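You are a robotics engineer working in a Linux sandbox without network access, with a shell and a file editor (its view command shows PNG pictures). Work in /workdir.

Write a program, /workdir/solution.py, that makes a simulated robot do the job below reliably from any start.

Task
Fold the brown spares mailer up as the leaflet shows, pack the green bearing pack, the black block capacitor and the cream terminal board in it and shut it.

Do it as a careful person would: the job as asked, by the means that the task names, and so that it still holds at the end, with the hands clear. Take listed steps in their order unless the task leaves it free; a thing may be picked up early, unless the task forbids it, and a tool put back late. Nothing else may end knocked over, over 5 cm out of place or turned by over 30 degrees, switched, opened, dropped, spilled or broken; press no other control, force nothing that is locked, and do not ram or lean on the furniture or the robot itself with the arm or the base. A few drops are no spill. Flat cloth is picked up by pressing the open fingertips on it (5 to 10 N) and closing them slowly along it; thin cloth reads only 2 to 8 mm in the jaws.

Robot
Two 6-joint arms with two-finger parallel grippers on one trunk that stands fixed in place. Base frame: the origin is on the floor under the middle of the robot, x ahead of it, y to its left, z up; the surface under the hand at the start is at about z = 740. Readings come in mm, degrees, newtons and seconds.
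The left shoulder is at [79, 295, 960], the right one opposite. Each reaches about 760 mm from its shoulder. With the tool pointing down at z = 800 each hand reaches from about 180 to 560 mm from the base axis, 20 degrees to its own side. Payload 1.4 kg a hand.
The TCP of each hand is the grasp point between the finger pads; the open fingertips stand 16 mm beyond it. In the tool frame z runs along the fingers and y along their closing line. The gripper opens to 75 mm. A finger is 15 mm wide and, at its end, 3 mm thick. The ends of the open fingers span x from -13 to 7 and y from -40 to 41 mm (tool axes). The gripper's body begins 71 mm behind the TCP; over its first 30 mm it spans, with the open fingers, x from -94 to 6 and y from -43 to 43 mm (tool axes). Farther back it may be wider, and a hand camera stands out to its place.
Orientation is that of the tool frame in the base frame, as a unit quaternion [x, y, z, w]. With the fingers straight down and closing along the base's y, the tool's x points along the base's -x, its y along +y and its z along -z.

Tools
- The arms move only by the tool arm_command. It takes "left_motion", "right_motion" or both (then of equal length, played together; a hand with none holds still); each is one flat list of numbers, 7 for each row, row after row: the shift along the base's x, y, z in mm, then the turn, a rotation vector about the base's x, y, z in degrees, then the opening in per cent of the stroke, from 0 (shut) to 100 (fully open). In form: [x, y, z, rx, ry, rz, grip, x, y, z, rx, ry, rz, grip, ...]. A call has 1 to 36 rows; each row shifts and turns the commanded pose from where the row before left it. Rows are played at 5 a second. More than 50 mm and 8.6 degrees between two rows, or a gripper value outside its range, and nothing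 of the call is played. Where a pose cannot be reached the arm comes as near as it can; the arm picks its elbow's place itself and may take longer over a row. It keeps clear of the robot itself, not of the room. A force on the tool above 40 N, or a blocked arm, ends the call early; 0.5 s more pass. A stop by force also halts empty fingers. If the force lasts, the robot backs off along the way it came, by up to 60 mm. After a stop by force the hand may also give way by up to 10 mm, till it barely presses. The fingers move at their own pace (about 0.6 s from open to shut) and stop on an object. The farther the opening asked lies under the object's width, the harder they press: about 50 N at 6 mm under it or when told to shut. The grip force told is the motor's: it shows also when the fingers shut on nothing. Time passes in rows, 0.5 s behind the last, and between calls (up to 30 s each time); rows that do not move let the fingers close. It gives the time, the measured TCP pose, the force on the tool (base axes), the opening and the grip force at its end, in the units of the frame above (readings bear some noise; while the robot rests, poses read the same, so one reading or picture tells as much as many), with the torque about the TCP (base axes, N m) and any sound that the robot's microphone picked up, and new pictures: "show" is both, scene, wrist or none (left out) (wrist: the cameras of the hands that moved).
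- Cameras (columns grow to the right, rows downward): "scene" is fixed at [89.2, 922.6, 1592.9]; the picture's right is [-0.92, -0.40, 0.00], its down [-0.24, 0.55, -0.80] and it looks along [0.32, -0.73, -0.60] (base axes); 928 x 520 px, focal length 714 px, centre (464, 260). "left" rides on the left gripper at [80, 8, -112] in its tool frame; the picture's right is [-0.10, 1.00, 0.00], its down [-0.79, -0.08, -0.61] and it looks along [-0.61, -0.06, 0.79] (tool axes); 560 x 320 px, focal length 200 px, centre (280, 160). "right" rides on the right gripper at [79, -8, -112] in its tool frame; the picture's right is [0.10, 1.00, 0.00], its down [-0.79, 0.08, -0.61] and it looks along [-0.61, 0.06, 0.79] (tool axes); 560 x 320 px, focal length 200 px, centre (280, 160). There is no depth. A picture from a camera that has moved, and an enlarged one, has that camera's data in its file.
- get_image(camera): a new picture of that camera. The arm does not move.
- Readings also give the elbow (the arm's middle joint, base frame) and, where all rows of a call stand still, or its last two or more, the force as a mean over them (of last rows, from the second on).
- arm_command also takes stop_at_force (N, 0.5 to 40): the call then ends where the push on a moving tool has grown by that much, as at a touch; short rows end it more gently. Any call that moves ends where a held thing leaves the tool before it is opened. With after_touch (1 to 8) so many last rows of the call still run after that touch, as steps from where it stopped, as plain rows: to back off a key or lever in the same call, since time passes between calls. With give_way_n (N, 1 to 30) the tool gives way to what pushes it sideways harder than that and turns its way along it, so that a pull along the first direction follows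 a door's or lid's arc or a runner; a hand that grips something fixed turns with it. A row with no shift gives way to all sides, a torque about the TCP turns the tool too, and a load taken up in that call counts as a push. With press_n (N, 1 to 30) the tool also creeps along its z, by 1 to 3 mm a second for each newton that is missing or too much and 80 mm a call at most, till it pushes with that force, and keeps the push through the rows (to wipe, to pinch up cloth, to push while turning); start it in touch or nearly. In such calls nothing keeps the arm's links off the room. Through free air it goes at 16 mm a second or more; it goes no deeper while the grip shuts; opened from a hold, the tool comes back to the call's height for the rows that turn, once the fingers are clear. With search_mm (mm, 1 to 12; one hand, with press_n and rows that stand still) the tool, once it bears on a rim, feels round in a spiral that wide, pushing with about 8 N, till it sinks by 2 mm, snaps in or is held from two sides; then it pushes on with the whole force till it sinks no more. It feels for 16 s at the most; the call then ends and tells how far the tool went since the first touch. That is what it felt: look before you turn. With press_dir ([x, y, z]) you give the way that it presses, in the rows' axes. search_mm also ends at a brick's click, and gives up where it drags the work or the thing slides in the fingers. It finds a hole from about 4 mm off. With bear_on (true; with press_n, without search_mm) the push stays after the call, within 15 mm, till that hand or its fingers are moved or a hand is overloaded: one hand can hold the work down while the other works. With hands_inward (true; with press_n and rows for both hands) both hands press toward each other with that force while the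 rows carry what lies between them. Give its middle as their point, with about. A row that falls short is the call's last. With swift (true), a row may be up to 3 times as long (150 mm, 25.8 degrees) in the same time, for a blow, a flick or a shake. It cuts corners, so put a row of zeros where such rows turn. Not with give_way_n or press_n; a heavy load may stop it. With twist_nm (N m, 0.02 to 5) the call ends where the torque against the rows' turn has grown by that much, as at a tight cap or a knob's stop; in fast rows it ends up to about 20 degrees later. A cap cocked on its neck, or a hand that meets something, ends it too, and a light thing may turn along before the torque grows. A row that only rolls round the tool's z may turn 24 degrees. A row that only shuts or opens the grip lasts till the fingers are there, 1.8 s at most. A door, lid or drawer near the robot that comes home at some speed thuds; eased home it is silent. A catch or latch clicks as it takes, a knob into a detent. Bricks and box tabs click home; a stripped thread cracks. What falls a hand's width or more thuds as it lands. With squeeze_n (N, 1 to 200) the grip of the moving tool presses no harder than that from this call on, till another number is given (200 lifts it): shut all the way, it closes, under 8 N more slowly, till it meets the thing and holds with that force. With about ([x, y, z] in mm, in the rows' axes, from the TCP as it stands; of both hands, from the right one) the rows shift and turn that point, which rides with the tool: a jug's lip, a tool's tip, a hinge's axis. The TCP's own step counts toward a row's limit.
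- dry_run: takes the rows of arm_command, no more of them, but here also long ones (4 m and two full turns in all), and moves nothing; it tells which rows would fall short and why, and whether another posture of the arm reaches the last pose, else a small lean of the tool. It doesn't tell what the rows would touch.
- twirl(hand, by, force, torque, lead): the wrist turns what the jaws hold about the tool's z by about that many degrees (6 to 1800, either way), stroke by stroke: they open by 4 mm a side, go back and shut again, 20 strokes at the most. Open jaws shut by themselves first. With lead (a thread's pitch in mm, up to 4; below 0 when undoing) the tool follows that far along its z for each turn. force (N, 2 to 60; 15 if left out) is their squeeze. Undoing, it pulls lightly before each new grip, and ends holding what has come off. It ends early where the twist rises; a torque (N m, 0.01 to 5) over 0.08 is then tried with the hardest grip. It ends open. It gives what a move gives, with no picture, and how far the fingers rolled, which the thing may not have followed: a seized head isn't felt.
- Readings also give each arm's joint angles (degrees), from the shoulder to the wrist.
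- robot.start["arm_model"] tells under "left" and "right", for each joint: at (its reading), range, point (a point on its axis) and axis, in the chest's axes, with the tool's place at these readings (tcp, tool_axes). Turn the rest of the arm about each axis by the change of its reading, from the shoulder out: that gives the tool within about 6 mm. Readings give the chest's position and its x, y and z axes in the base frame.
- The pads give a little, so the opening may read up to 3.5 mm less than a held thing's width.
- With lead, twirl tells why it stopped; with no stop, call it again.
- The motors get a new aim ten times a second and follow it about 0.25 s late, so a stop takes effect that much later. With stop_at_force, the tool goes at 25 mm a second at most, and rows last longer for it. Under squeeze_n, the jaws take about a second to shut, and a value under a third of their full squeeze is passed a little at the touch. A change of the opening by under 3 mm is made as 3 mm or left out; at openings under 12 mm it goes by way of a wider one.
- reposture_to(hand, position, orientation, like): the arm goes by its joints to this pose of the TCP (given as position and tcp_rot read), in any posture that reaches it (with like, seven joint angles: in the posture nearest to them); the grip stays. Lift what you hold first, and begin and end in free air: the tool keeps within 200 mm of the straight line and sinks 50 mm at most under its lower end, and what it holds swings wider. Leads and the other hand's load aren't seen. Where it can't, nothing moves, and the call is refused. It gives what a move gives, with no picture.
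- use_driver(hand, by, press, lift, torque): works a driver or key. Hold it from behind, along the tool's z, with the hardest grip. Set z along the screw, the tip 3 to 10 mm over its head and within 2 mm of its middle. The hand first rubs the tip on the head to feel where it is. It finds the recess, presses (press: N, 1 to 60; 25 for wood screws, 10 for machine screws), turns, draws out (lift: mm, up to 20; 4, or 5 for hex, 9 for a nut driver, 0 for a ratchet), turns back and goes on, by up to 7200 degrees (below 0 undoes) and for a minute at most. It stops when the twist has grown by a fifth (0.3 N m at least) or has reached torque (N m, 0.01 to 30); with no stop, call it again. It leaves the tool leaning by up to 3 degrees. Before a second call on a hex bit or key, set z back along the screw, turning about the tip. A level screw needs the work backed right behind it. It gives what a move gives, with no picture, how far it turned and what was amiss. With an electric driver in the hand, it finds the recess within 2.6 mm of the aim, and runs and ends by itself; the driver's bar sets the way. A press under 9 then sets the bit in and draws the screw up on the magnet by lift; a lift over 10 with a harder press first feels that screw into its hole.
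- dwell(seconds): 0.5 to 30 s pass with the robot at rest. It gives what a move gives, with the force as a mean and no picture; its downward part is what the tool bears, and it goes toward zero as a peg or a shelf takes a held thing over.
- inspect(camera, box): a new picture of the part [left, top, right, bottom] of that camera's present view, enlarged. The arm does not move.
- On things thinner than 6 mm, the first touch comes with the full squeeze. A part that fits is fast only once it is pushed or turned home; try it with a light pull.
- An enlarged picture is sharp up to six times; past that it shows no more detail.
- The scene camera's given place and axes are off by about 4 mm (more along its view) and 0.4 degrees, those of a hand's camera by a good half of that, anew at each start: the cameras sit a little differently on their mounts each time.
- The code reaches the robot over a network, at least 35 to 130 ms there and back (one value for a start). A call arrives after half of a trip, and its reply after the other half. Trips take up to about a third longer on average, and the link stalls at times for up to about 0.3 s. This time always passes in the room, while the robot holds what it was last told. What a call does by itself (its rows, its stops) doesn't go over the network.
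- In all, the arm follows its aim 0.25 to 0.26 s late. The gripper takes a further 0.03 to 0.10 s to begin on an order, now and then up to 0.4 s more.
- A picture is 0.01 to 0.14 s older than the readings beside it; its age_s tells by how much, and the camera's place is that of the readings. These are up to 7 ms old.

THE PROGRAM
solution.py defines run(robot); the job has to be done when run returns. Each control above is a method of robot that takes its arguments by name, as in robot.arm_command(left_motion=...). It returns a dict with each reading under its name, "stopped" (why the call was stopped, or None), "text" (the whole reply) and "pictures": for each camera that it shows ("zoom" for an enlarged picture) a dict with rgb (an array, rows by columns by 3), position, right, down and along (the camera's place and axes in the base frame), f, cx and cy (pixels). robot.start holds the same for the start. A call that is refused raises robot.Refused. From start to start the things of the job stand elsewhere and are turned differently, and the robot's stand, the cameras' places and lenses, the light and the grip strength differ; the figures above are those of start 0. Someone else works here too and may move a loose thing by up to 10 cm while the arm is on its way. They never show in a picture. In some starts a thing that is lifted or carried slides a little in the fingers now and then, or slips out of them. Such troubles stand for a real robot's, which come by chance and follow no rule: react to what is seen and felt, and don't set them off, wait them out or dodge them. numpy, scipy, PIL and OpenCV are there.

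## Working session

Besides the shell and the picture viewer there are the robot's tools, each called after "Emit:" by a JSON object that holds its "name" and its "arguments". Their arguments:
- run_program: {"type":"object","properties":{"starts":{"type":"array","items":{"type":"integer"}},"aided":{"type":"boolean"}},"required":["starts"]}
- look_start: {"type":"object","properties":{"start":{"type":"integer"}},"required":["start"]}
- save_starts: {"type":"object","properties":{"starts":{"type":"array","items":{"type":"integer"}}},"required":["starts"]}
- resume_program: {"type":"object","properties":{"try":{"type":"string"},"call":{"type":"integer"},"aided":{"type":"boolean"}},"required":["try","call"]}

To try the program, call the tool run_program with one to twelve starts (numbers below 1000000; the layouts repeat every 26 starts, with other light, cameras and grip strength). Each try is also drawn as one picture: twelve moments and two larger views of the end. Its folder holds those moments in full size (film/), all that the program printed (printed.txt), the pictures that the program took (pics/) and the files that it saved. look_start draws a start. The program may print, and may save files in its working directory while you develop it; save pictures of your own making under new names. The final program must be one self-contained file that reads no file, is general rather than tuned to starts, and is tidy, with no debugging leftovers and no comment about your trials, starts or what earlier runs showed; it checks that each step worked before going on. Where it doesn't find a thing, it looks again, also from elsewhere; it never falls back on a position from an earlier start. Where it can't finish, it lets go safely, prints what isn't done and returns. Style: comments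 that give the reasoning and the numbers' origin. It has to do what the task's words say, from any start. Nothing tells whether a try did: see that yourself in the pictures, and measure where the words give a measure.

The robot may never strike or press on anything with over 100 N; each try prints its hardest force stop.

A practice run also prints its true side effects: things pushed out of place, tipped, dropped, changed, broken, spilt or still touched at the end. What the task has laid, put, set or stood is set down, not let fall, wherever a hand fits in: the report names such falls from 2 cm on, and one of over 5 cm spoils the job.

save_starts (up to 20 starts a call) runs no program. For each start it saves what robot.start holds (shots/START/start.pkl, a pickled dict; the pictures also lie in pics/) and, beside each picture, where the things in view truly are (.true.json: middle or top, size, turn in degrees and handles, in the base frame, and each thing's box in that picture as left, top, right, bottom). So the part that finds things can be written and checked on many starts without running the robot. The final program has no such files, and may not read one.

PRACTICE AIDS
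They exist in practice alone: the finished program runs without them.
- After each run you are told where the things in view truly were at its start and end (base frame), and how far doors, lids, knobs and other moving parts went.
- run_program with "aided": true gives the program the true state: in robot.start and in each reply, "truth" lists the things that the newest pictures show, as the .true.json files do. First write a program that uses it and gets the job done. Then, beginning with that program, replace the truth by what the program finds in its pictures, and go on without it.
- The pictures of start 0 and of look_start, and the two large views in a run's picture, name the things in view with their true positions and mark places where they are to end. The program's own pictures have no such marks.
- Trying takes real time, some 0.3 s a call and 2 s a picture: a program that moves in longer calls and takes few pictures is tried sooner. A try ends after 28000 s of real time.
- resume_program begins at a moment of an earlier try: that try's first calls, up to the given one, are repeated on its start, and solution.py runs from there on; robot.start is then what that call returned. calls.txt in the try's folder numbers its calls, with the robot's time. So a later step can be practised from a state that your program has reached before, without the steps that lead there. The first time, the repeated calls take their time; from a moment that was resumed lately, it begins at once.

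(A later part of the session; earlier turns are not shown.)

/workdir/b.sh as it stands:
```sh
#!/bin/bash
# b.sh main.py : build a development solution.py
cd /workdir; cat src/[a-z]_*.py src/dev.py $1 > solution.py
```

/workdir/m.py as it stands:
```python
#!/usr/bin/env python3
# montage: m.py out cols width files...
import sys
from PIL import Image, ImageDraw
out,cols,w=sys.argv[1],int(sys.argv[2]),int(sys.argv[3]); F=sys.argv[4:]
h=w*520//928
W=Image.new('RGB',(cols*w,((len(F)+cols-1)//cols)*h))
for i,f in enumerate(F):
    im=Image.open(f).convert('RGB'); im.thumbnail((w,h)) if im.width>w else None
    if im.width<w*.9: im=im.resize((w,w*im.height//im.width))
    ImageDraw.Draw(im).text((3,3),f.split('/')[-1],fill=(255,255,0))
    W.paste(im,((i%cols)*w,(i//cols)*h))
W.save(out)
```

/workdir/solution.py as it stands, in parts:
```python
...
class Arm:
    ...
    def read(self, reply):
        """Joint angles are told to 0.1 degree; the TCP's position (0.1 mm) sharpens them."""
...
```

```bash
cd /workdir && cat src/m_job.py src/dev.py t/a.py
```

```text
# -------------------------------------------------------------------------------------- the job

# Places on the right half of the flat blank's rim that a fingertip can push, with the bearing of
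# the inward normal there.
RIM = [(40, -114.3, 90), (75, -114.3, 90), (137.3, -80, 180), (165, -53.3, 90), (190, -52, 90),
       (209, 0, 180), (212, 30, 180), (212, -30, 180), (165, 53.3, 270), (190, 52, 270),
       (137.3, 80, 180), (125.8, 182, 180), (105, 207.7, 251), (72.3, 245, 180), (30, 276, 270)]
CENTROID = 47j      # of the die-cut's area; points in the plane are complex numbers here
GYRATION = 135.0    # the mean lever of the table's friction about it


def heading(angle):
    return np.exp(1j * np.radians(angle))


def pushes():
    """Contact, inward normal, pole and turn of each push tried. While the fingertip sticks to the
    rim, friction's ellipsoidal limit surface makes the blank turn about a pole fixed in it."""
    found = []
    for x, y, bearing in RIM + [(-x, y, 180 - bearing) for x, y, bearing in RIM]:
        for slant in (-20, 0, 20):
            contact, force = complex(x, y), heading(bearing + slant)
            rate = (np.conj(contact - CENTROID) * force).imag / GYRATION ** 2
            pole = CENTROID + 1j * force / rate
            found += [(contact, heading(bearing), pole, np.sign(rate) * length / abs(contact - pole))
                      for length in (8, 16, 30, 50, 80, 120, 170)]
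    contact, normal, pole, angle = np.array(found).T
    return contact, normal, pole, angle.real


class Job(Rig):
    def rest(self, arm, gap=None):
        """Queue the way to where this hand waits, high beside the mailer, its camera on it."""
        arm.swing(np.array([250, -arm.side * 215, TABLE + 200]),
                  attitude([0.1, arm.side * 0.1, -1], [-1, -arm.side * 0.9, 0]), gap)

    def lift(self, arm, height=90):
        """Queue the way straight up to this height over the table."""
        arm.to(by=Z * max(0, TABLE + height - arm.pose(arm.wanted)[0][2]), speed=200)

    # ---- bringing the blank in front of the robot

    def ranked_pushes(self, goal):
        """The pushes in the order of their worth, looking three pushes ahead."""
        contact, _, pole, angle = pushes()
        feet = np.array([complex(*arm.points[0][:2]) for arm in self.arms])
        centre, yaw = np.array([complex(*self.box.centre)]), np.array([heading(self.box.yaw)])
        start = centre + yaw * CENTROID
        first, total = np.arange(len(pole))[None], 0
        for weight in (1, 1.5, 2):
            centre, yaw = centre[:, None], yaw[:, None]
            path = [centre + yaw * (pole + (contact - pole) * np.exp(1j * angle * part))
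                    for part in (0, 0.5, 1)]
            centre, yaw = centre + yaw * pole * (1 - np.exp(1j * angle)), yaw * np.exp(1j * angle)
            middle = centre + yaw * CENTROID
            span = np.abs(np.array(path)[..., None] - feet)
            fine = ((np.real(path).min(0) > self.edge + 15)
                    & ((span.max(0) < 570) & (span.min(0) > 230)).any(-1)
                    & (middle.real > min(self.edge + 80, start.real))
                    & (middle.real < max(self.edge + 190, start.real))
                    & (np.abs(middle.imag) < max(70, np.abs(start.imag))))
            off = middle - goal - heading(-90) * CENTROID
            cost = np.sqrt(off.real ** 2 + 0.3 * off.imag ** 2 + (150 * np.angle(yaw * 1j)) ** 2)
            total = np.where(fine, total + weight * np.maximum(cost, 4), np.inf).ravel()
            best = np.argsort(total)[:3000 if weight == 2 else 250]
            first, total = np.broadcast_to(first, fine.shape).ravel()[best, None], total[best, None]
            centre, yaw = centre.ravel()[best], yaw.ravel()[best]
        return list(dict.fromkeys(first[np.isfinite(total)]))

    def push_blank(self, goal):
        """One push at the rim, with the shut fingertips sliding on the table."""
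        centre, yaw = complex(*self.box.centre), heading(self.box.yaw)
        for index in self.ranked_pushes(goal)[:40]:
            contact, normal, pole, angle = (column[index] for column in pushes())
            track = [contact - 18 * normal] + [pole + (contact - 4 * normal - pole) * np.exp(1j * a)
                                               for a in np.linspace(0, angle, 5)]
            track = [np.array([p.real, p.imag, TABLE]) for p in centre + yaw * np.array(track)]
            for lean in (5, 15, 25, 35):
                for arm in sorted(self.arms, key=lambda a: np.linalg.norm(a.points[0] - track[3])):
                    out = unit((track[3] - arm.points[0]) * [1, 1, 0])
                    axes = attitude(out * sin(lean) - Z * cos(lean), -out)
                    if all(arm.reaches(p, axes) for p in (track[0] + 60 * Z, track[0], track[3],
                                                         track[5], track[5] + 90 * Z)):
                        print('   push',arm.name,contact,lean,'-> %.0f %.0f %.0f'%((q:=centre+yaw*pole*(1-np.exp(1j*angle))).real,q.imag,self.box.yaw+np.degrees(angle)))
                        return self.slide_tip(arm, [p + lowest(axes) * Z for p in track], axes)
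        raise Stuck("no hand reaches a rim of the blank to push it into place")

    def slide_tip(self, arm, track, axes):
        self.rest(self.other(arm))
        if arm.pose(arm.wanted)[0][2] > TABLE + 150:
            self.meet()
        arm.swing(track[0] + 60 * Z, axes, gap=0).to(track[0] + 8 * Z)
        self.settle(arm, 3)
        arm.to(track[0], speed=40).to(push=-6 * Z)
        for a, b in zip(track, track[1:]):
            arm.to(b, push=-6 * Z + 5 * unit(b - a), speed=70)
        arm.wait(1).to(push=-4 * Z).to(by=3 * Z - 3 * unit(track[-1] - track[-2]))
        self.lift(arm)
        self.play()

    def place_blank(self):
        """Turn the front wall toward the robot, where both hands reach all of the mailer."""
        goal = complex(403, 0)
        for _ in range(25):
            off = complex(*self.box.centre) - goal
            if abs(off.real) < 8 and abs(off.imag) < 22 and abs(wrap(self.box.yaw + 90)) < 5:
                return
            self.push_blank(goal)
            self.look()
        raise Stuck("the blank could not be pushed into place")

    # ---- folding

    def prise(self, arm, crease, out, width, least=0, top=34, squeeze=13, force=20):
        """Start a flap that lies flat on the table, so that a fingertip fits under it.

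        The open jaws straddle it: one fingertip bears on the card behind the crease, the other
        stands on the table at the flap's rim. They close gently, and a quick roll about the first
        carries the rim up by friction. At 34 degrees the crease keeps some 15.
        """
        f = self.box.frame(arm)
        behind = OPEN - width - 7
        pivot = f.at(*crease, CARD) - behind * f.way(*out)
        out, ahead = f.way(*out), f.way(out[1], out[0], 0)

        def across(roll):
            return out * cos(roll) + Z * sin(roll)

        def pose(roll, gap, lean):
            axes = attitude(across(roll - 90) * cos(lean) + ahead * sin(lean), -ahead)
            return pivot + 5 * sin(lean) * Z + across(roll) * gap / 2, axes

        def bearing(roll, gap):
            """20 N down, borne by the inner fingertip."""
            return np.r_[-force * Z, np.cross(across(roll) * gap / 2, force * Z)]

        lean = next((lean for lean in range(least, 41, 5)
                     if arm.reaches(*pose(top, 65, lean)) and arm.reaches(*pose(-3, OPEN, lean))), 40)
        print('lean', lean)
        p, axes = pose(-3, OPEN, lean)
        arm.swing(p + 50 * Z - 20 * ahead, axes, OPEN).to(p + 8 * Z, speed=80)
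        self.settle(arm)
        arm.to(p, speed=30).to(push=-4 * Z).to(push=bearing(-3, 0.4 * OPEN))
        self.play()
        arm.to(gap=61, push=bearing(-3, 0.7 * OPEN)).wait(3)
        self.play(squeeze_n=squeeze)
        print('gap', arm.opening, 'miss', arm.miss())
        for roll in np.linspace(0, top, 7)[1:]:
            gap = np.sqrt(width ** 2 - (behind * sin(roll)) ** 2) + behind * cos(roll)
            arm.to(*pose(roll, gap, lean), gap=45, push=bearing(roll, gap))
        arm.wait(1)
        self.look('rolled')
        print('gap', arm.opening)
        arm.wait(2, OPEN).to().to(by=5 * out + 15 * Z).to(p + 60 * Z - 20 * ahead, axes)
        self.play(squeeze_n=200)

    def press(self, arm, p, axes, force=14):
        """Queue the shut fingertips down on the card at p, to hold it."""
        p = p + lowest(axes) * Z
        arm.swing(p + 75 * Z, axes, 0).to(p + 6 * Z).to(p, speed=30).to(push=-force * Z)

    def hold(self, holder, x, y, along, camera):
        f = self.box.frame(holder)
        self.press(holder, f.at(x, y, CARD), f.aim(along, camera))

    def release(self, arm):
        """Queue both hands away from the mailer, the holding one last."""
        holder = self.other(arm)
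        self.lift(arm, 130)
        self.meet()
        self.rest(arm)
        holder.to().back(90)
        self.rest(holder)

    def slip_under(self, arm, entry, inside, axes, hover=3, drag=1.5):
        """Slide the shut fingertips under a prised flap, from `entry` on the table to `inside`.

        A tilted finger that is pushed along the table digs in, so it feels the table first and
        then keeps 3 to 5 mm above it.
        """
        level = lowest(axes) * Z
        arm.swing(entry + level + 55 * Z, axes, 0).to(entry + level + 7 * Z)
        self.settle(arm, 2.5)
        arm.to(entry + level - Z, speed=40).to(push=-4 * Z)
        self.play()
        felt = arm.pose()[0][2] + 0.7 - TABLE      # 4 N bend the arm by 0.7 mm unseen
        print('felt', felt - level[2])
        if felt > level[2] - 5:                    # else the entry lies beyond the table's edge
            level = felt * Z
        arm.to(entry + level + hover * Z)
        self.settle(arm, 1.2)
        print('hover miss', arm.miss())
        arm.to(inside + level + (hover + np.linalg.norm(inside - entry) / 20) * Z, speed=50, push=drag * unit(inside - entry))
        self.look('under')
        print('under miss', arm.miss())

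    def crease_back(self, arm, top=142, hold=18):
        f = self.box.frame(arm)

        def pose(angle, radius, x, rise, bearing, off=6):
            p = f.at(x, WALL + radius * cos(angle) + off * sin(angle),
                     CARD / 2 + radius * sin(angle) - off * cos(angle))
            return p, f.aim((-cos(rise) * cos(bearing), cos(rise) * sin(bearing), -sin(rise)), -Y)

        self.slip_under(arm, f.at(137, 160, 0), f.at(92, 156, 0), pose(0, 0, 0, 35, 26)[1])
        for stop in ((14, 99, 92, 31, 24), (28, 98, 92, 27, 18), (42, 97, 92, 24, 12), (56, 96, 92, 22, 6), (70, 95, 92, 22, 0)):
            arm.to(*pose(*stop), push=2 * f.way(0, -sin(stop[0]), cos(stop[0])))
        self.look('lift')
        arm.to(*pose(45, 92, 96, 24, 5)).to(*pose(28, 86, 100, 25, 8)).to(*pose(14, 78, 100, 27, 10))
        self.look('down')
        arm.to(*pose(15, 76, 62, 27, 10))
        self.look('in')
        for stop in ((30, 74, 62, 25, 6), (48, 73, 64, 23, 0), (66, 72, 66, 22, -5), (84, 70, 66, 22, -8), (88, 42, 66, 22, -8)):
            arm.to(*pose(*stop), push=2 * f.way(0, -sin(stop[0]), cos(stop[0])))
        self.look('lift')
        for angle in np.linspace(100, top, 5):
            arm.to(*pose(angle, 42, 66, 24, 0), push=angle / 30 * f.way(0, -sin(angle), cos(angle)))
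        self.insist(arm, hold)
        for angle in np.linspace(top, 68, 5)[1:]:
            arm.to(*pose(angle, 40, 66, 22, 0))
        arm.to(by=f.way(85, 0, 15))

    def crease_front(self, arm, top=140, hold=18):
        f = self.box.frame(arm)

        def axes(angle):
            return f.aim((-np.interp(angle, [30, 100], [0.2, 0.7]), np.interp(angle, [20, 75], [0.52, 0.85]), -1), X)

        def arc(angle, radius=44, off=5):
            return f.at(62, -WALL - radius * cos(angle) - off * sin(angle),
                        CARD / 2 + radius * sin(angle) - off * cos(angle))

        self.slip_under(arm, f.at(62, -121, 0), f.at(62, -112, 0), axes(0), 1.5, 0)
        for angle, y, z in ((20, -111.5, 9), (32, -107.5, 20), (45, -99, 31), (60, -86, 41), (75, -73, 47), (90, -61, 49)):
            push = angle / 26 * f.way(0, sin(angle), cos(angle)) + max(0, 2 - angle / 35) * f.way(0, cos(angle), -sin(angle))
            arm.to(f.at(62, y, z), axes(angle), push=push, speed=60)
            if angle in (32, 90): self.look('lift'); print(arm.miss())
        for angle in np.linspace(102, top, 4):
            arm.to(arc(angle, 46), axes(angle), push=angle / 28 * f.way(0, sin(angle), cos(angle)))
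        self.insist(arm, hold)
        for angle in np.linspace(top, 70, 5)[1:]:
            arm.to(arc(angle))

    def insist(self, arm, seconds):
        """Push harder till the fingertips are where they are wanted, and stay: a crease that is
        held takes more set."""
        self.play()
        for _ in range(3):
            way = unit(arm.push[:3])
            short = arm.miss() @ way
            print('short', short, 'push', arm.push[:3])
            if short < 2.5:
                break
            arm.to(push=arm.push[:3] + way * min(3, 0.3 * short))
            self.play()
        self.look('flat')
        self.take(self.robot.dwell(seconds=seconds))

    def walls(self):
        arm, holder = self.right, self.left
        self.prise(arm, (45, -WALL), -Y, 57.8, squeeze=13, force=18)
        self.look('prised')
        self.prise(arm, (WING, 174), X, 48.8, top=30, squeeze=12, force=15)
        self.look('prised')
        self.back_wall()
        self.front_wall()

    def back_wall(self):
        self.hold(self.left, 25, -3, (-0.15, 0.85, -1), X)
        self.crease_back(self.right)
        self.release(self.right)
        self.look('back done')

    def front_wall(self):
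        self.hold(self.left, 45, 10, (-0.7, 0.16, -1), X)
        self.crease_front(self.right)
        self.release(self.right)
        self.look('front done')

    def hold_inside(self, holder):
        self.hold(holder, 28, -12, (-0.3, 0.55, -1), -Y)

    def fold_ear(self, arm, end, top=155, hold=4):
        f = self.box.frame(arm)
        bearing = 10
        axes = f.aim((-cos(20) * cos(bearing), cos(20) * sin(bearing), -sin(20)), -Y)

        def arc(angle, radius=38, off=8):
            return f.at(EAR + radius * cos(angle) + off * sin(angle),
                        end * (WALL - radius * sin(angle) + off * cos(angle)), 22)

        start = arc(-32, 44)
        arm.swing(start + f.way(45, 0, 35), axes, 0).to(start + f.way(35, 0, 0))
        self.settle(arm, 3)
        arm.to(start)
        for angle in np.linspace(0, top, 9):
            arm.to(arc(angle), push=angle / 150 * f.way(-sin(angle), -end * cos(angle), 0))
        self.insist(arm, hold)
        for angle in (130, 105, 80):
            arm.to(arc(angle))
        arm.to(by=f.way(60, 0, 10))
        self.look('ear off')

    def ears(self, arm):
        holder = self.other(arm)
        self.hold_inside(holder)
        self.fold_ear(arm, 1)
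        self.fold_ear(arm, -1)
        self.release(arm)
        self.look('ears')

    def roll_side(self, arm):
        f = self.box.frame(arm)
        y, lean = -8, 30

        def tilted(tilt):
            return f.aim((-sin(tilt) * cos(lean), sin(lean), -cos(tilt) * cos(lean)), -Y)

        self.slip_under(arm, f.at(222, y, 0), f.at(192, y, 0), tilted(48))
        arm.to(f.at(172, y, 22), speed=60).to(f.at(150, y, 20), speed=60)
        for angle in range(20, 91, 10):
            arm.to(f.at(OUTER + 45 * cos(angle) + 4 * sin(angle), y, 45 * sin(angle) - 4 * cos(angle) + 1.5),
                   push=angle / 35 * f.way(-sin(angle), 0, cos(angle)))
        self.look('raised')
        for tilt, gap, z in ((48, 20, 45), (48, 40, 45), (46, 54, 45), (38, 54, 43), (30, 52, 41), (22, 50, 39), (14, 46, 37), (7, 41, 35),
                             (3, 34, 30), (0, 27, 25), (0, 18, 22)):
            p = f.at(90 - gap / 2 * cos(tilt), y, z + gap / 2 * sin(tilt))
            arm.to(p, tilted(tilt), gap, push=f.way(-1.5, 0, -1.5), speed=60)
            if tilt in (46, 22, 7): self.look(f'roll {tilt}')
        self.look('rolled')
        arm.to(f.at(85, y, 20), gap=0).wait(4)
        self.play(squeeze_n=30)
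        print('opening', arm.opening)
        self.look('pinched')
        arm.wait(2, 26).back(70)
        self.play(squeeze_n=200)

    def side(self, arm):
        holder = self.other(arm)
        self.prise(arm, (INNER, -3), X, INNER_END - INNER, 30)
        self.look('prised')
        self.hold_inside(holder)
        self.roll_side(arm)
        self.release(arm)
        self.look('side')

# ======== development only
import pickle, sys
np.set_printoptions(precision=1, suppress=True, linewidth=200)
CAL18={'left':([0.15,1.34,-0.84,-4.78,1.45,-2.22],[-22.5,-1.44,5.5]),'right':([-0.84,-0.01,0.63,1.57,0.31,0.26],[5.5,4.16,0.71])}
class Counted:
    def __init__(s,robot,n=0): s.robot=robot; s.n=n; s.start=robot.start; s.Refused=robot.Refused; s.mock=(type(robot).__name__=='Mock'); s.T={}; s.eat(robot.start)
    def eat(s,r):
        s.seen=set()
        for t in r.get('truth') or []: n=t['name'].replace('brown spares mailer ',''); s.T[n]=t; s.seen.add(n)
    def __getattr__(s,k):
        f=getattr(s.robot,k)
        def call(**kw):
            s.n+=1; r=f(**kw); s.eat(r)
            for l in r['text'].split('\n'):
                if 'cx and cy' in l or 'stops so far' in l: continue
                if ':' not in l or 'reach' in l or 'stop' in l or 'sound' in l or 'heard' in l: print('  !!',s.n,l[:200])
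            return r
        return call
def short(n): return ''.join(w[0] for w in n.split()).upper() if ' ' in n else n
def tell(job,tag=''):
    rb=job.robot; T=rb.T; m=T['brown spares mailer']
    print(f"[{tag}] c{rb.n} t{job.reply['t']:.0f} box({m['centre'][0]:.0f},{m['centre'][1]:.0f},{m['yaw']:.0f},tilt{m['tilt']:.0f})",' '.join(f"{short(n)}{t['now']:.0f}" for n,t in sorted(T.items()) if 'now' in t and n in rb.seen and abs(t['now']-rb.__dict__.setdefault('told',{}).get(n,0))>1.4))
    rb.told|={n:t['now'] for n,t in T.items() if 'now' in t and n in rb.seen and abs(t['now']-rb.told.get(n,0))>1.4}
    if rb.mock:
        h=rb.robot.report()
        if h: print(f'      f{len(rb.robot.film)-1} hits:',h)
def truth_look(job,tag='',cam='scene'):
    job.play()
    if not job.robot.mock:
        c=job.robot.__dict__.setdefault('cam',pickle.load(open('/workdir/shots/18/start.pkl','rb'))['pictures']['scene'])
        v=np.r_[job.box.centre+[30,0],790]-c['position']; u=[c['cx']+c['f']*(v@c['right'])/(v@c['along']),c['cy']+c['f']*(v@c['down'])/(v@c['along'])]
        r=job.robot.inspect(camera='scene',box=[int(u[0]-150),int(u[1]-120),int(u[0]+150),int(u[1]+105)])
        if not r.get('truth'): print('no truth in zoom'); job.robot.get_image(camera='scene')
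        im=cv2.putText(r['pictures']['zoom']['rgb'][...,::-1].copy(),f'{job.robot.n} {tag}',(5,40),0,1.4,(0,255,255),2); cv2.imwrite(f'z{job.robot.n:03d}.png',im)
    T=job.robot.T; m=T['brown spares mailer']; job.box.centre=np.array(m['centre'][:2],float); job.box.yaw=m['yaw']
    for n in job.box.angles:
        if n in T: job.box.angles[n]=T[n]['now']
    tell(job,tag)
def save(job,name):
    job.play(); rb=job.robot
    if rb.mock:
        m=rb.robot; pickle.dump((m.d.qpos.copy(),m.d.qvel.copy(),{k:getattr(m,k) for k in('rest','hi','lo','qc','cmd','g','gs','sq','n')}),open('/workdir/tmp/mock_'+name+'.sim','wb'))
    d={k:v for k,v in job.__dict__.items() if k not in('robot','left','right','arms','box','reply')}
    pickle.dump((rb.n,rb.T,d,job.left.__dict__,job.right.__dict__,job.box.__dict__),open(('/workdir/tmp/mock_' if rb.mock else '')+name+'.pkl','wb')); print('CHECKPOINT',name,'call',rb.n)
def load(robot,name,run=None):
    mock=(type(robot).__name__=='Mock')
    if mock:
        robot.d.qpos[:],robot.d.qvel[:],d=pickle.load(open('/workdir/tmp/mock_'+name+'.sim','rb')); robot.__dict__|=d; robot.run(.1,robot.qc); robot.start=robot.read()
    n,T,d,l,r,b=pickle.load(open('/workdir/tmp/mock_'+name+'.pkl' if mock else f'/workdir/runs/{run}/{name}.pkl','rb'))
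    job=Job.__new__(Job); job.__dict__=d; job.robot=Counted(robot,n); job.robot.T=T|job.robot.T; job.reply=robot.start
    for k,c,v in(('left',Arm,l),('right',Arm,r),('box',Mailer,b)): o=c.__new__(c); o.__dict__=v; setattr(job,k,o)
    job.arms=(job.left,job.right); return job
def begin(robot):
    job=Job(Counted(robot)); m=job.robot.T['brown spares mailer']; job.box=Mailer(m['centre'][:2],m['yaw']); job.edge=(robot.edge if job.robot.mock else 330)
    for a in job.arms: a.offset,a.shift=map(np.array,CAL18[a.name])
    return job
Job.look=truth_look
Job.tell=lambda job,tag='': (job.play(),tell(job,tag))
def run(robot):
    job=load(robot,'placed','028_start18')
    job.walls(); save(job,'walls'); job.ears(job.right); job.ears(job.left); save(job,'ears')
```

```bash
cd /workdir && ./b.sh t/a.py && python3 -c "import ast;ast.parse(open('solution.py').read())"
```

```text
(no output)
```

Emit:
{"name": "resume_program", "arguments": {"try": "028_start18", "call": 18, "aided": true}}

```text
start 18: the program crashed; ended at 167 s after 61 calls; force stops 0; side effects: none; picture: runs/034_start18/film.png
truly, at the start (base frame, mm): brown spares mailer middle [469.0, -72.0, 741.0], turned -87.0 degrees; green bearing pack middle [523.0, 262.0, 749.0], turned -70.0 degrees; brown spares mailer inside top [473.0, -72.0, 743.0], turned -87.0 degrees; black block capacitor middle [696.0, 104.0, 750.0], turned 13.0 degrees; cream terminal board middle [407.0, -386.0, 751.0], turned -152.0 degrees; brown spares mailer right front ear middle [391.0, -186.0, 741.0], turned to -0.0 degrees (shut 90.0, open 0.0); brown spares mailer front wall middle [384.0, -76.0, 741.0], turned to 0.0 degrees (shut 90.0, open 0.0); brown spares mailer right outer wall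 middle [475.0, -189.0, 741.0], turned to -0.0 degrees (shut 90.0, open 0.0); brown spares mailer left front ear middle [380.0, 33.0, 741.0], turned to -0.0 degrees (shut 90.0, open 0.0); brown spares mailer right wall top middle [477.0, -222.0, 741.0], turned to 0.0 degrees (shut 90.0, open 0.0); brown spares mailer right inner wall middle [478.0, -254.0, 741.0], turned to 0.0 degrees (shut 90.0, open 0.0); brown spares mailer left outer wall middle [463.0, 45.0, 741.0], turned to -0.0 degrees (shut 90.0, open 0.0); brown spares mailer right back ear middle [559.0, -178.0, 741.0], turned to 0.0 degrees (shut 90.0, open 0.0); brown spares mailer back wall middle [555.0, -68.0, 741.0], turned to -0.0 degrees (shut 90.0, open 0.0); brown spares mailer left wall top middle [462.0, 78.0, 741.0], turned to 0.0 degrees (shut 90.0, open 0.0); brown spares mailer left inner wall middle [460.0, 109.0, 741.0], turned to 0.0 degrees (shut 90.0, open 0.0)
truly, at the end (base frame, mm): brown spares mailer middle [431.0, -5.0, 741.0], turned -76.0 degrees; green bearing pack middle [523.0, 263.0, 749.0], turned -70.0 degrees; brown spares mailer inside top [435.0, -4.0, 743.0], turned -76.0 degrees; black block capacitor middle [697.0, 124.0, 750.0], turned -4.0 degrees; cream terminal board middle [407.0, -386.0, 751.0], turned -152.0 degrees; brown spares mailer left front ear middle [330.0, 83.0, 759.0], turned to 0.3 degrees (shut 90.0, open 0.0); brown spares mailer right front ear middle [381.0, -130.0, 759.0], turned to 0.3 degrees (shut 90.0, open 0.0); brown spares mailer left inner wall middle [389.0, 171.0, 742.0], turned to 0.1 degrees (shut 90.0, open 0.0); brown spares mailer left wall top middle [396.0, 140.0, 742.0], turned to -0.1 degrees (shut 90.0, open 0.0);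 brown spares mailer left outer wall middle [404.0, 109.0, 742.0], turned to 0.1 degrees (shut 90.0, open 0.0); brown spares mailer left lid wing middle [493.0, 111.0, 851.0], turned to 0.1 degrees (shut 90.0, open 0.0); brown spares mailer front wall middle [355.0, -24.0, 760.0], turned to 39.2 degrees (shut 90.0, open 0.0); brown spares mailer left back ear middle [466.0, 116.0, 769.0], turned to -0.5 degrees (shut 90.0, open 0.0); brown spares mailer right wall top middle [466.0, -151.0, 742.0], turned to 0.0 degrees (shut 90.0, open 0.0); brown spares mailer right inner wall middle [474.0, -182.0, 742.0], turned to 0.0 degrees (shut 90.0, open 0.0); brown spares mailer right outer wall middle [459.0, -119.0, 742.0], turned to 0.1 degrees (shut 90.0, open 0.0)
truly, parts that move: brown spares mailer right front ear turns from 90 (shut) to 0 (open) degrees: -0 at the start, -0 to 0.3 on the way, 0.3 at the end; brown spares mailer front wall turns from 90 (shut) to 0 (open) degrees: 0 at the start, 0 to 69.4 on the way, 39.2 at the end; brown spares mailer right outer wall turns from 90 (shut) to 0 (open) degrees: -0 at the start, -0 to 0.1 on the way, 0.1 at the end; brown spares mailer left front ear turns from 90 (shut) to 0 (open) degrees: -0 at the start, -0 to 0.3 on the way, 0.3 at the end; brown spares mailer right wall top turns from 90 (shut) to 0 (open) degrees: 0 at the start, 0 to 0.1 on the way, 0 at the end; brown spares mailer right inner wall turns from 90 (shut) to 0 (open) degrees: 0 at the start, 0 to 0.1 on the way, 0 at the end; brown spares mailer left outer wall turns from 90 (shut) to 0 (open) degrees: -0 at the start, -0 to 0.7 on the way, 0.1 at the end; brown spares mailer right back ear turns from 90 (shut) to 0 (open) degrees: 0 at the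 start, -14.2 to 0.4 on the way, -14.2 at the end
lean 5
gap 70.0 miss [-0.  -1.   1.9]
[rolled] c26 t57 box(414,-7,-89,tilt0) FW37
gap 53.9
[prised] c28 t61 box(414,-7,-89,tilt0) FW14
lean 30
gap 64.0 miss [2.7 2.3 4.5]
[rolled] c36 t74 box(413,-6,-88,tilt0) RLW14
gap 46.9
[prised] c38 t78 box(413,-6,-88,tilt0) 
felt -1.9484103464416025
hover miss [ 0.3 -0.3  0.2]
[under] c45 t88 box(413,-5,-88,tilt0) RLW34
under miss [-0.5  5.2  1.7]
[lift] c47 t90 box(413,-5,-88,tilt0) BW54 lid5 RLW37
[down] c49 t92 box(413,-5,-88,tilt0) BW20 lid0 RLW17
[in] c51 t94 box(414,-5,-87,tilt0) RLW26
[lift] c53 t96 box(417,-2,-84,tilt0) BW87 RLW19
short 10.945110453162417 push [-2.9 -0.1 -3.7]
short 7.726049379096272 push [-4.8 -0.2 -6.1]
short 5.52114174933666 push [-6.2 -0.2 -7.9]
[flat] c58 t100 box(417,-2,-84,tilt0) BW138 LBE-6 lid-18 RBE-6 RLW17
  !! 60 the left forearm leant on something, up to 8 N
[back done] c61 t126 box(417,-2,-84,tilt0) LBE-0
felt -11.034651459503072
hover miss [-0.5 -0.9 -0.6]
[under] c70 t137 box(417,-2,-84,tilt0) BW82 lid-9
under miss [ 0.9 -2.2  0.5]
[lift] c72 t138 box(417,-2,-84,tilt0) FW30
[-0.5 -2.5 -1.3]
[lift] c74 t141 box(428,-5,-78,tilt0) BW79 FW47
[11.2 15.7 14.8]
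short -5.380857900351713 push [ 3.2  0.3 -3.8]
[flat] c76 t142 box(430,-5,-77,tilt0) FW69
[front done] c79 t167 box(431,-5,-76,tilt0) FW39
CHECKPOINT walls call 79
Traceback (most recent call last):
  File "solution.py", line 794, in run
    job.walls(); save(job,'walls'); job.ears(job.right); job.ears(job.left); save(job,'ears')
                                    ~~~~~~~~^^^^^^^^^^^
  File "solution.py", line 694, in ears
    self.fold_ear(arm, 1)
    ~~~~~~~~~~~~~^^^^^^^^
  File "solution.py", line 680, in fold_ear
    arm.swing(start + f.way(45, 0, 35), axes, 0).to(start + f.way(35, 0, 0))
    ~~~~~~~~~^^^^^^^^^^^^^^^^^^^^^^^^^^^^^^^^^^^
  File "solution.py", line 209, in swing
    raise OutOfReach(f"the {self.name} hand can't reach {np.round(p)}")
<run_path>.OutOfReach: the right hand can't reach [ 554. -142.  797.]
```

```bash
cd /workdir && ls runs/034_start18 && ./m.py tmp/m.png 2 700 runs/034_start18/z070.png runs/034_start18/z072.png runs/034_start18/z074.png runs/034_start18/z076.png
```

```text
calls.txt
film
film.png
pics
printed.txt
solution.py
walls.pkl
z026.png
z028.png
z036.png
z038.png
z045.png
z047.png
z049.png
z051.png
z053.png
z058.png
z061.png
z070.png
z072.png
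z074.png
z076.png
z079.png
```

View /workdir/tmp/m.png

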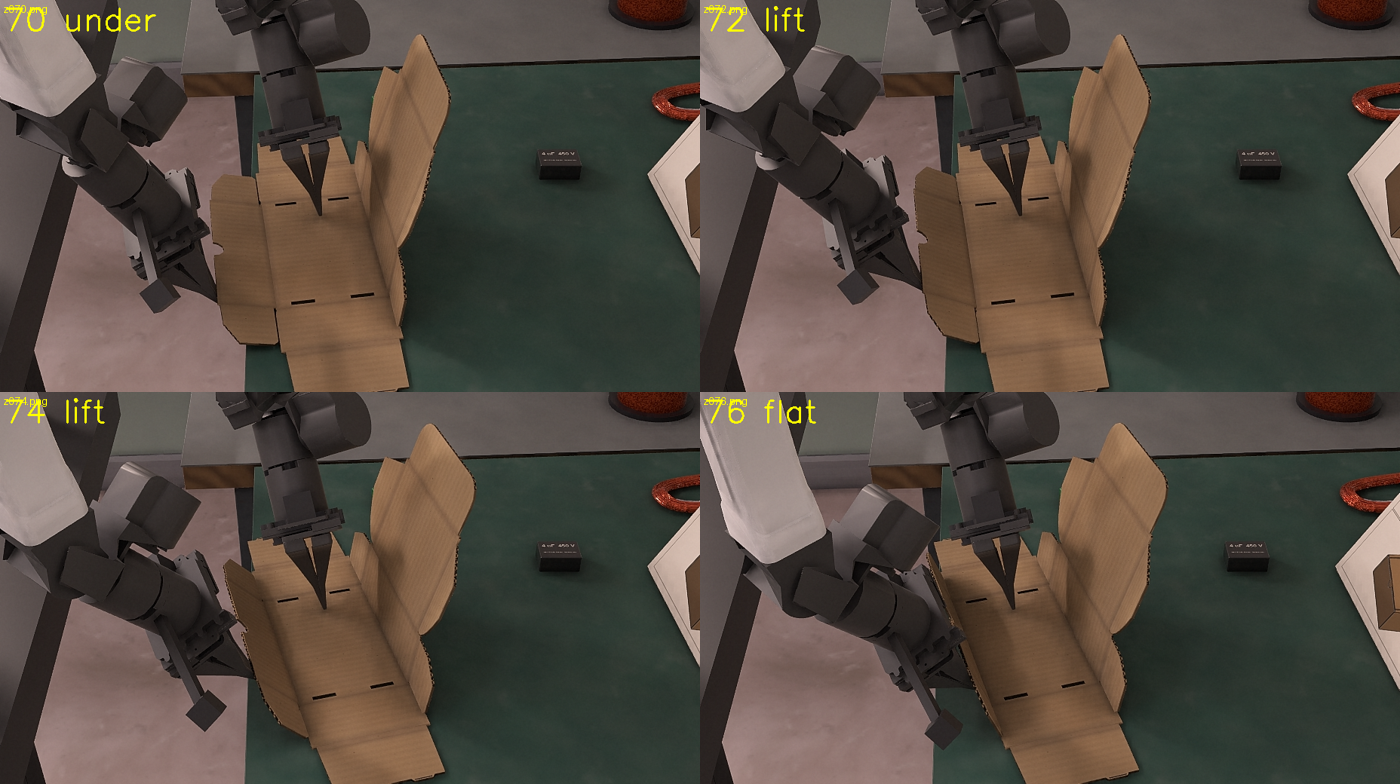

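```bash
cd /workdir && sed -n 60,80p runs/034_start18/calls.txt | cut -c1-330; cat mock/sim.py mock/go.py mock/view.py mock/tr.py; cat t/b.py t/c.py
```

```text
60 126.0 s arm_command
61 126.2 s inspect
62 130.2 s arm_command
63 131.0 s arm_command
64 131.8 s arm_command
65 132.7 s arm_command
66 133.9 s arm_command
67 134.9 s arm_command
68 135.8 s arm_command
69 136.7 s arm_command
70 136.8 s inspect
71 138.1 s arm_command
72 138.2 s inspect
73 140.6 s arm_command
74 140.7 s inspect
75 142.2 s arm_command
76 142.3 s inspect
77 161.0 s dwell
78 167.0 s arm_command
79 167.2 s inspect
# my own rough physics stand-in (development only): checks paths for reach, collisions and jams
import mujoco,numpy as np,pickle,cv2,sys
from scipy.spatial.transform import Rotation as Rot
from scipy.spatial import ConvexHull
exec(open('/workdir/exp/base.py').read().split('class Rig')[0]); exec(open('/workdir/exp/kin.py').read())
CAL18={'left':([0.15,1.34,-0.84,-4.78,1.45,-2.22],[-22.5,-1.44,5.5]),'right':([-0.84,-0.01,0.63,1.57,0.31,0.26],[5.5,4.16,0.71])}
S=lambda v:' '.join('%.6g'%x for x in np.ravel(v))
def box(x0,x1,y0,y1): return [(x0,y0),(x1,y0),(x1,y1),(x0,y1)]
def panels():
    P={'base':(None,None,None,0,[box(-79.2,79.2,-56.5,56.5)]+[box(s*79.2,s*84,a,b) for s in(1,-1) for a,b in((-56.5,-41.4),(-17.8,17.8),(41.4,56.5))]+[box(s*84,s*88.4,-56.5,56.5) for s in(1,-1)]),
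       'front wall':('base',(0,-56.5),(-1,0),170,[box(-85,85,-114.3,-56.5)]),'back wall':('base',(0,56.5),(1,0),170,[box(-85,85,56.5,114.5)]),
       'lid':('back wall',(0,114.5),(1,0),154,[box(-77,77,114.5,224)]),'tuck':('lid',(0,224),(1,0),145,[[(-72.3,224),(72.3,224),(72.3,254),(65.9,269.6),(50.3,276),(-50.3,276),(-65.9,269.6),(-72.3,254)]])}
    for s,n in((1,'right '),(-1,'left ')):
        m=lambda L,t=1:[(s*x,t*y) for x,y in L]
        ear=[(85,60),(133.3,60),(137.3,64),(137.3,96.4),(112.5,110.4),(85,112.4)]
        P[n+'front ear']=('front wall',(s*85,-80),(0,-s),52,[m(ear,-1)]); P[n+'back ear']=('back wall',(s*85,80),(0,-s),52,[m(ear)])
        P[n+'outer wall']=('base',(s*88.4,0),(0,-s),116,[m(box(88.4,146.3,-57.9,57.9))]); P[n+'wall top']=(n+'outer wall',(s*146.3,0),(0,-s),70,[m(box(146.3,153.1,-54,54))])
        P[n+'inner wall']=(n+'wall top',(s*153.1,0),(0,-s),70,[m([(153.1,-54),(209,-50.8),(209,50.8),(153.1,54)])]+[m([(209,19),(212,21),(212,38.5),(209,40.5)],t) for t in(1,-1)])
        P[n+'lid wing']=('lid',(s*77,170),(0,-s),100,[m([(77,117.3),(85,118.8),(93,122.5),(101,128.5),(109,138),(125.8,163.5),(125.8,200.5),(77,217.5)])])
    return P
SEC=[(16,-8,2.5),(-15,-32,7),(-43,-61,19),(-53,-95,23),(-64,-95,24)]
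class Refused(Exception): pass
class Mock:
    Refused=Refused
    def __init__(s,blank=(400,0,-90),edge=335,items=(),cal=CAL18,start=18,K=1.5,mu=.85,angles={}):
        st=pickle.load(open(f'/workdir/shots/{start}/start.pkl','rb')); s.cal=cal; s.edge=edge; s.K={h:Kin(st,h) for h in cal}; s.P=panels(); s.V={}; A=[]
        def mesh(name,V,ex,mass=0):
            V=np.array(V,float)/1000; s.V[name]=V; A.append(f'<mesh name="{name}" vertex="{S(V)}"/>'); return f'<geom name="{name}" type="mesh" mesh="{name}" mass="{mass}" {ex}/>'
        def blk(x,y,z): return [(a,b,c) for a in x for b in y for c in z]
        def cyl(a,b,r):
            a,b=np.array(a,float),np.array(b,float); Q=tool(b-a,[.3,.9,.1]); return [e+r*(Q[:,0]*np.cos(t)+Q[:,1]*np.sin(t)) for e in(a,b) for t in np.arange(10)*np.pi/5]
        X=mesh('table',blk((edge,1000),(-800,800),(715,740)),'friction=".9" contype="1" conaffinity="30"')
        X+=mesh('stand',blk((-60,170),(-450,450),(800,870)),'contype="32" conaffinity="14"')
        def panel(n):
            par,pv,ax,L,G=s.P[n]; x=f'<body name="{n}"'+(f' pos="{S([blank[0]/1e3,blank[1]/1e3,.7415])}" euler="0 0 {blank[2]}"><freejoint name="base"/>' if not par else f'><joint name="{n}" pos="{S([pv[0]/1e3,pv[1]/1e3,0])}" axis="{S([*ax,0])}" range="-100 172" stiffness="{K*L/1e3}" damping="{L*4e-5}" armature="2e-5"/>')
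            for i,g in enumerate(G): x+=mesh(f'{n}#{i}',[(a,b,z) for a,b in g for z in(-1.5,1.5)],'friction=".5" contype="2" conaffinity="31"',ConvexHull(g).volume*5e-7)
            return x+''.join(panel(c) for c in s.P if s.P[c][0]==n)+'</body>'
        X+=panel('base'); s.items=[]
        for n,sz,(x,y,yaw) in items:
            s.items.append((n,sz)); X+=f'<body name="{n}" pos="{S([x/1e3,y/1e3,.743+sz[2]/2e3])}" euler="0 0 {yaw}"><freejoint/>'+mesh(n,blk(*[(-v/2,v/2) for v in sz]),'friction=".6" contype="16" conaffinity="31"',.05)+'</body>'
        act=''
        for h,bit in(('left',4),('right',8)):
            k=s.K[h]; ex=f'friction="{mu}" contype="{bit}" conaffinity="{31-bit}"'; T=lambda V:[k.p0+k.R0@v for v in np.array(V,float)]; pt=k.pt; w=k.p0+k.R0@[-44.5,0,-166]
            geo=[[],[cyl(pt[1],pt[2],32)],[cyl(pt[2],pt[3],30)],[cyl(pt[3]-k.ax[3]*38,pt[3]+k.ax[3]*38,34),cyl(pt[3]+(pt[4]-w),pt[4],25),cyl(w+unit(pt[4]-w)*32,w+unit(pt[4]-w)*95,30)],[cyl(w+k.R0[:,2]*20,w-k.R0[:,2]*28,30)],
                 [T(blk((-97,4),(-40,40),(-88,-64))),T(cyl((-44.5,0,-88),(-44.5,0,-145),29)),T(blk((-17,72),(-5,5),(-126,-116))),T([(83+a,b,-118+c) for a,c in((16,0),(-16,0),(0,16),(0,-16)) for b in(-20,20)])]]
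            for j in range(6):
                X+=f'<body name="{h}{j}" gravcomp="1"'+(f' pos="{S(np.array(cal[h][1])/1e3)}"' if j==0 else '')+f'><inertial pos="{S(pt[min(j+1,5)]/1e3)}" mass=".3" diaginertia=".001 .001 .001"/><joint name="{h}{j}" pos="{S(pt[j]/1e3)}" axis="{S(k.ax[j])}" damping="{[9,9,7,1.2,1,.8][j]}" armature=".02" frictionloss="{[.42,1.9,1.05,.15,.13,.12][j]}" solimpfriction=".999 .9999 .001" solreffriction=".004 1"/>'
                X+=''.join(mesh(f'{h} {["","upper","fore","wrist","motor","body"][j]}#{i}' if j<5 else f'{h} {["body","motor5","stalk","camera"][i]}',g,ex) for i,g in enumerate(geo[j]))
                act+=f'<position joint="{h}{j}" kp="{[80,80,80,10,10,10][j]}"/>'
            for f in(1,-1):
                X+=f'<body gravcomp="1"><inertial pos="{S(k.p0/1e3)}" mass=".03" diaginertia="1e-5 1e-5 1e-5"/><joint name="{h}f{f}" type="slide" axis="{S(k.R0[:,1]*f)}" range="0 .0375" armature="1" damping="150"/>'
                for i in range(4): X+=mesh(f'{h} {"tip" if i==0 else "finger"}#{f}{i}',T([(x,f*y,z) for z,xb,t in SEC[i:i+2] for x in(5,xb) for y in(0,t)]),ex)
                X+='</body>'
            X+='</body>'*6; act+=f'<position joint="{h}f1" kp="30000" forcerange="-100 100"/>'
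        eq=''.join(f'<joint joint1="{h}f1" joint2="{h}f-1" solref=".004 1"/>' for h in cal)
        s.m=m=mujoco.MjModel.from_xml_string(f'<mujoco><option timestep=".002" integrator="implicitfast" cone="elliptic" impratio="20"/><default><geom solref=".004 1" solimp=".99 .999 .001"/></default><asset>{"".join(A)}</asset><worldbody>{X}</worldbody><equality>{eq}</equality><actuator>{act}</actuator></mujoco>')
        s.d=d=mujoco.MjData(m); s.H=[n for n in s.P if n!='base']; s.hq=np.array([m.joint(n).qposadr[0] for n in s.H]); s.aq={h:m.joint(h+'0').qposadr[0] for h in cal}
        s.rest=np.array([angles.get(n,0.) for n in s.H],float); s.hi=2*s.rest+8; s.lo=s.rest-8; d.qpos[s.hq]=np.radians(s.rest)
        s.qc={h:s.K[h].q0.copy() for h in cal}; s.cmd={h:s.K[h].fk(s.qc[h]) for h in cal}; s.g={h:75. for h in cal}; s.gs=dict(s.g); s.sq={h:50 for h in cal}
        for h in cal: d.qpos[s.aq[h]:s.aq[h]+6]=np.radians(cal[h][0]); d.qpos[s.aq[h]+6:s.aq[h]+8]=.0375
        s.trace=None; s.film=[]; s.hits={}; s.n=0; s.run(.3,s.qc); s.start=dict(st)|s.read()
    def run(s,T,q1):
        m,d=s.m,s.d; q0=dict(s.qc); n=int(round(T/.02)); f=np.zeros(6)
        for i in range(1,n+1):
            for a,h in enumerate(('left','right')):
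                d.ctrl[7*a:7*a+6]=np.radians(q0[h]+(q1[h]-q0[h])*i/n+s.cal[h][0]-s.K[h].q0+[0,.25,-.05,.15,0,0])
                s.gs[h]+=np.clip(s.g[h]-s.gs[h],-2.5,2.5); d.ctrl[7*a+6]=(s.gs[h]-(3 if s.gs[h]==0 else 0))/2e3; m.actuator_forcerange[7*a+6]=[-2*min(50,s.sq[h]),100]
            t=np.degrees(d.qpos[s.hq]); up=np.maximum(0,t-s.hi); dn=np.maximum(0,s.lo-t)
            s.rest+=.5*(up-dn)+(t-s.rest)*.02/155; s.hi+=up-dn; s.lo=np.where(up>0,s.rest-8,s.lo-dn); m.qpos_spring[s.hq]=np.radians(s.rest)
            mujoco.mj_step(m,d,10)
            if i%2==0:
                F={}
                for c in range(d.ncon):
                    a,b=sorted(m.geom(int(g)).name.split('#')[0] for g in d.contact[c].geom)
                    if any(x.split()[-1] in('tip','finger','body','motor','motor5','stalk','camera','wrist','fore','upper') for x in(a,b)): mujoco.mj_contactForce(m,d,c,f); F[a,b]=F.get((a,b),0)+f[0]
                for k,v in F.items(): s.hits[k]=max(s.hits.get(k,0),v)
        if s.trace:
            h=s.trace; a=s.aq[h]; p,R=s.K[h].fk(np.degrees(d.qpos[a:a+6])+s.K[h].q0); b=d.body('base'); B=b.xmat.reshape(3,3)
            print('    f%d'%len(s.film),B.T@(p+R[:,2]*16+s.cal[h][1]-b.xpos*1e3)+[0,0,1.5],' '.join(f'{a}/{b} {v:.0f}' for (a,b),v in F.items()).replace('right ','R').replace('left ','L'))
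        s.qc=dict(q1); s.film.append((s.n,d.qpos.copy()))
    def read(s):
        d=s.d; r={'t':d.time,'stopped':None,'text':'t: 0'}
        for h in s.K:
            a=s.aq[h]; q=np.degrees(d.qpos[a:a+6])+s.K[h].q0-s.cal[h][0]; p,R=s.K[h].fk(q)
            r|={h+'_position':p.round(1),h+'_tcp_rot':Rot.from_matrix(R).as_quat(),h+'_joint angles':np.insert(q,2,0).round(1),h+'_finger_gap':round(d.qpos[a+6]*2e3,1),h+'_wrist_force':np.zeros(3),h+'_grip_force':abs(d.actuator_force[6+7*(h=='right')])/2}
        def body(n): b=d.body(n); R=b.xmat.reshape(3,3); return {'centre':b.xpos*1e3,'yaw':np.degrees(np.arctan2(R[1,0],R[0,0])),'tilt':np.degrees(np.arccos(min(1,R[2,2])))}
        r['truth']=[{'name':'brown spares mailer'}|body('base')]+[{'name':'brown spares mailer '+n,'now':np.degrees(d.qpos[i])} for n,i in zip(s.H,s.hq)]+[{'name':n,'size':sz}|body(n) for n,sz in s.items]
        return r
    def arm_command(s,left_motion=None,right_motion=None,squeeze_n=None,**k):
        M={h:np.reshape(v,(-1,7)) for h,v in(('left',left_motion),('right',right_motion)) if v is not None}; s.n+=1
        for h,v in M.items():
            if len(v)>36 or np.linalg.norm(v[:,:3],axis=1).max()>50 or np.linalg.norm(v[:,3:6],axis=1).max()>8.6: raise Refused('row too long')
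            if squeeze_n: s.sq[h]=squeeze_n
        for i in range(len(next(iter(M.values())))):
            q=dict(s.qc)
            for h,v in M.items():
                s.cmd[h]=(s.cmd[h][0]+v[i,:3],rv(v[i,3:6])@s.cmd[h][1]); q[h],e=s.K[h].ik(*s.cmd[h],q[h]); s.g[h]=v[i,6]*.75
                if e>1: print('MOCK: row short',h,e)
            s.run(.2,q)
        s.run(.5,s.qc); return s.read()
    def dwell(s,seconds): s.n+=1; s.run(seconds,s.qc); return s.read()
    def get_image(s,**k): s.n+=1; return s.read()
    def report(s):
        o=', '.join(f"{a}/{b} {v:.0f}".replace('right ','R').replace('left ','L') for (a,b),v in sorted(s.hits.items()) if v>.25); s.hits={}; return o
    def draw(s,qpos,eye,at,W=400,H=300,f=620):
        d=mujoco.MjData(s.m); d.qpos[:]=qpos; mujoco.mj_kinematics(s.m,d); al=unit(np.subtract(at,eye)); rt=unit(np.cross(al,[0,0,1.])); C=np.c_[rt,np.cross(al,rt),al]
        im=np.full((H,W,3),200,'u1'); Z=np.zeros((H,W),'f4'); uu,vv=np.meshgrid((np.arange(W)-W/2)/f,(np.arange(H)-H/2)/f)
        for n,V in s.V.items():
            b=s.m.geom(n).bodyid[0]; X=((V@d.xmat[b].reshape(3,3).T+d.xpos[b])*1e3)
            if n=='table': X[:,1]=np.clip(X[:,1],at[1]-300,at[1]+300); X[:,0]=np.clip(X[:,0],0,at[0]+300)
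            X=(X-eye)@C
            if X[:,2].min()<40 or any(w in n for w in('upper','fore','wrist','motor','stand')): continue
            col=np.array((90,110,60) if n=='table' else (110,160,210) if n.split('#')[0] in s.P else (170,110,110) if n[:5]=='left ' else (120,120,170) if n[:5]=='right' else (60,220,60)); h=ConvexHull(X); uv=X[:,:2]/X[:,2:]*f+[W/2,H/2]
            for t,e in zip(h.simplices,h.equations):
                if e[3]<=0: continue
                k=np.zeros((H,W),'u1'); cv2.fillConvexPoly(k,np.round(uv[t]*16).astype('i4'),1,8,4); k=np.nonzero(k); z=np.minimum(-(e[0]*uu[k]+e[1]*vv[k]+e[2])/e[3],1/X[t,2].min()); w=z>Z[k]; k=(k[0][w],k[1][w]); Z[k]=z[w]; im[k]=col*(.7+.4*(e[:3]@unit([-.4,-.7,-.5])))
        return im
    def sheet(s,idx,eye,at,name='/workdir/tmp/m.png',cols=3):
        I=[cv2.putText(s.draw(s.film[i][1],np.array(eye,float),at),f'{i} c{s.film[i][0]}',(3,14),0,.5,(0,0,0)) for i in idx]; I+=[I[0]*0]*(-len(I)%cols)
        cv2.imwrite(name,np.vstack([np.hstack(I[i:i+cols]) for i in range(0,len(I),cols)]))
# go.py "Mock args" [film indices] [eye] : run solution.py on my mock
import sys,time,traceback
exec(open('/workdir/mock/sim.py').read())
G={}; exec(compile(open(sys.argv[2] if len(sys.argv)>2 else '/workdir/solution.py').read(),'solution.py','exec'),G)
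m=eval('Mock('+sys.argv[1]+')'); t=time.time()
try: G['run'](m)
except Exception: print(''.join(traceback.format_exc().splitlines(True)[-7:]))
print('wall %.0f s, film %d'%(time.time()-t,len(m.film))); pickle.dump(m.film,open('/workdir/tmp/film.pkl','wb')); open('/workdir/tmp/args','w').write(sys.argv[1])
# view.py "indices" "eye offset" 
import sys
exec(open('/workdir/mock/sim.py').read())
m=eval('Mock('+open('/workdir/tmp/args').read()+')'); m.film=pickle.load(open('/workdir/tmp/film.pkl','rb')); idx=list(eval(sys.argv[1]))
at=m.film[idx[0]][1][:3]*1e3+[0,0,50]; m.sheet(idx,at+(eval(sys.argv[2]) if len(sys.argv)>2 else (-450,-300,380)),at,cols=min(3,len(idx)))
# tr.py hand first last : fingertip in the blank's frame, from the saved film
import sys
exec(open('/workdir/mock/sim.py').read())
m=eval('Mock('+open('/workdir/tmp/args').read()+')'); film=pickle.load(open('/workdir/tmp/film.pkl','rb')); h=sys.argv[1]; d=m.d
for i in eval(sys.argv[2]):
    d.qpos[:]=film[i][1]; mujoco.mj_forward(m.m,d); a=m.aq[h]; p,R=m.K[h].fk(np.degrees(d.qpos[a:a+6])+m.K[h].q0); b=d.body('base'); B=b.xmat.reshape(3,3); C={}
    for c in d.contact:
        n=sorted(m.m.geom(int(g)).name.split('#')[0].replace('right ','R').replace('left ','L') for g in c.geom)
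        if any(x[1:] in('tip','finger','body','camera','stalk','motor','motor5','wrist') and x[0]==h[0].upper() for x in n): C['/'.join(n)]=(B.T@(c.pos-b.xpos)*1e3).round().astype(int)
    print(i,B.T@(p+R[:,2]*16+m.cal[h][1]-b.xpos*1e3)+[0,0,1.5],'gap%.0f'%(d.qpos[a+6]*2e3),' '.join('%s%.0f'%(''.join(w[0] for w in n.split()).upper(),np.degrees(d.qpos[m.m.joint(n).qposadr[0]])) for n in sys.argv[3].split(',')),' '.join(f'{k}{v}' for k,v in C.items()))
def run(robot):
    job=begin(robot); job.ears(job.right); job.ears(job.left); save(job,'ears'); job.side(job.right); save(job,'s1'); job.side(job.left); save(job,'s2')
def run(robot):
    job=begin(robot); job.rest(job.left); job.rest(job.right); job.play(); job.front_wall()
```

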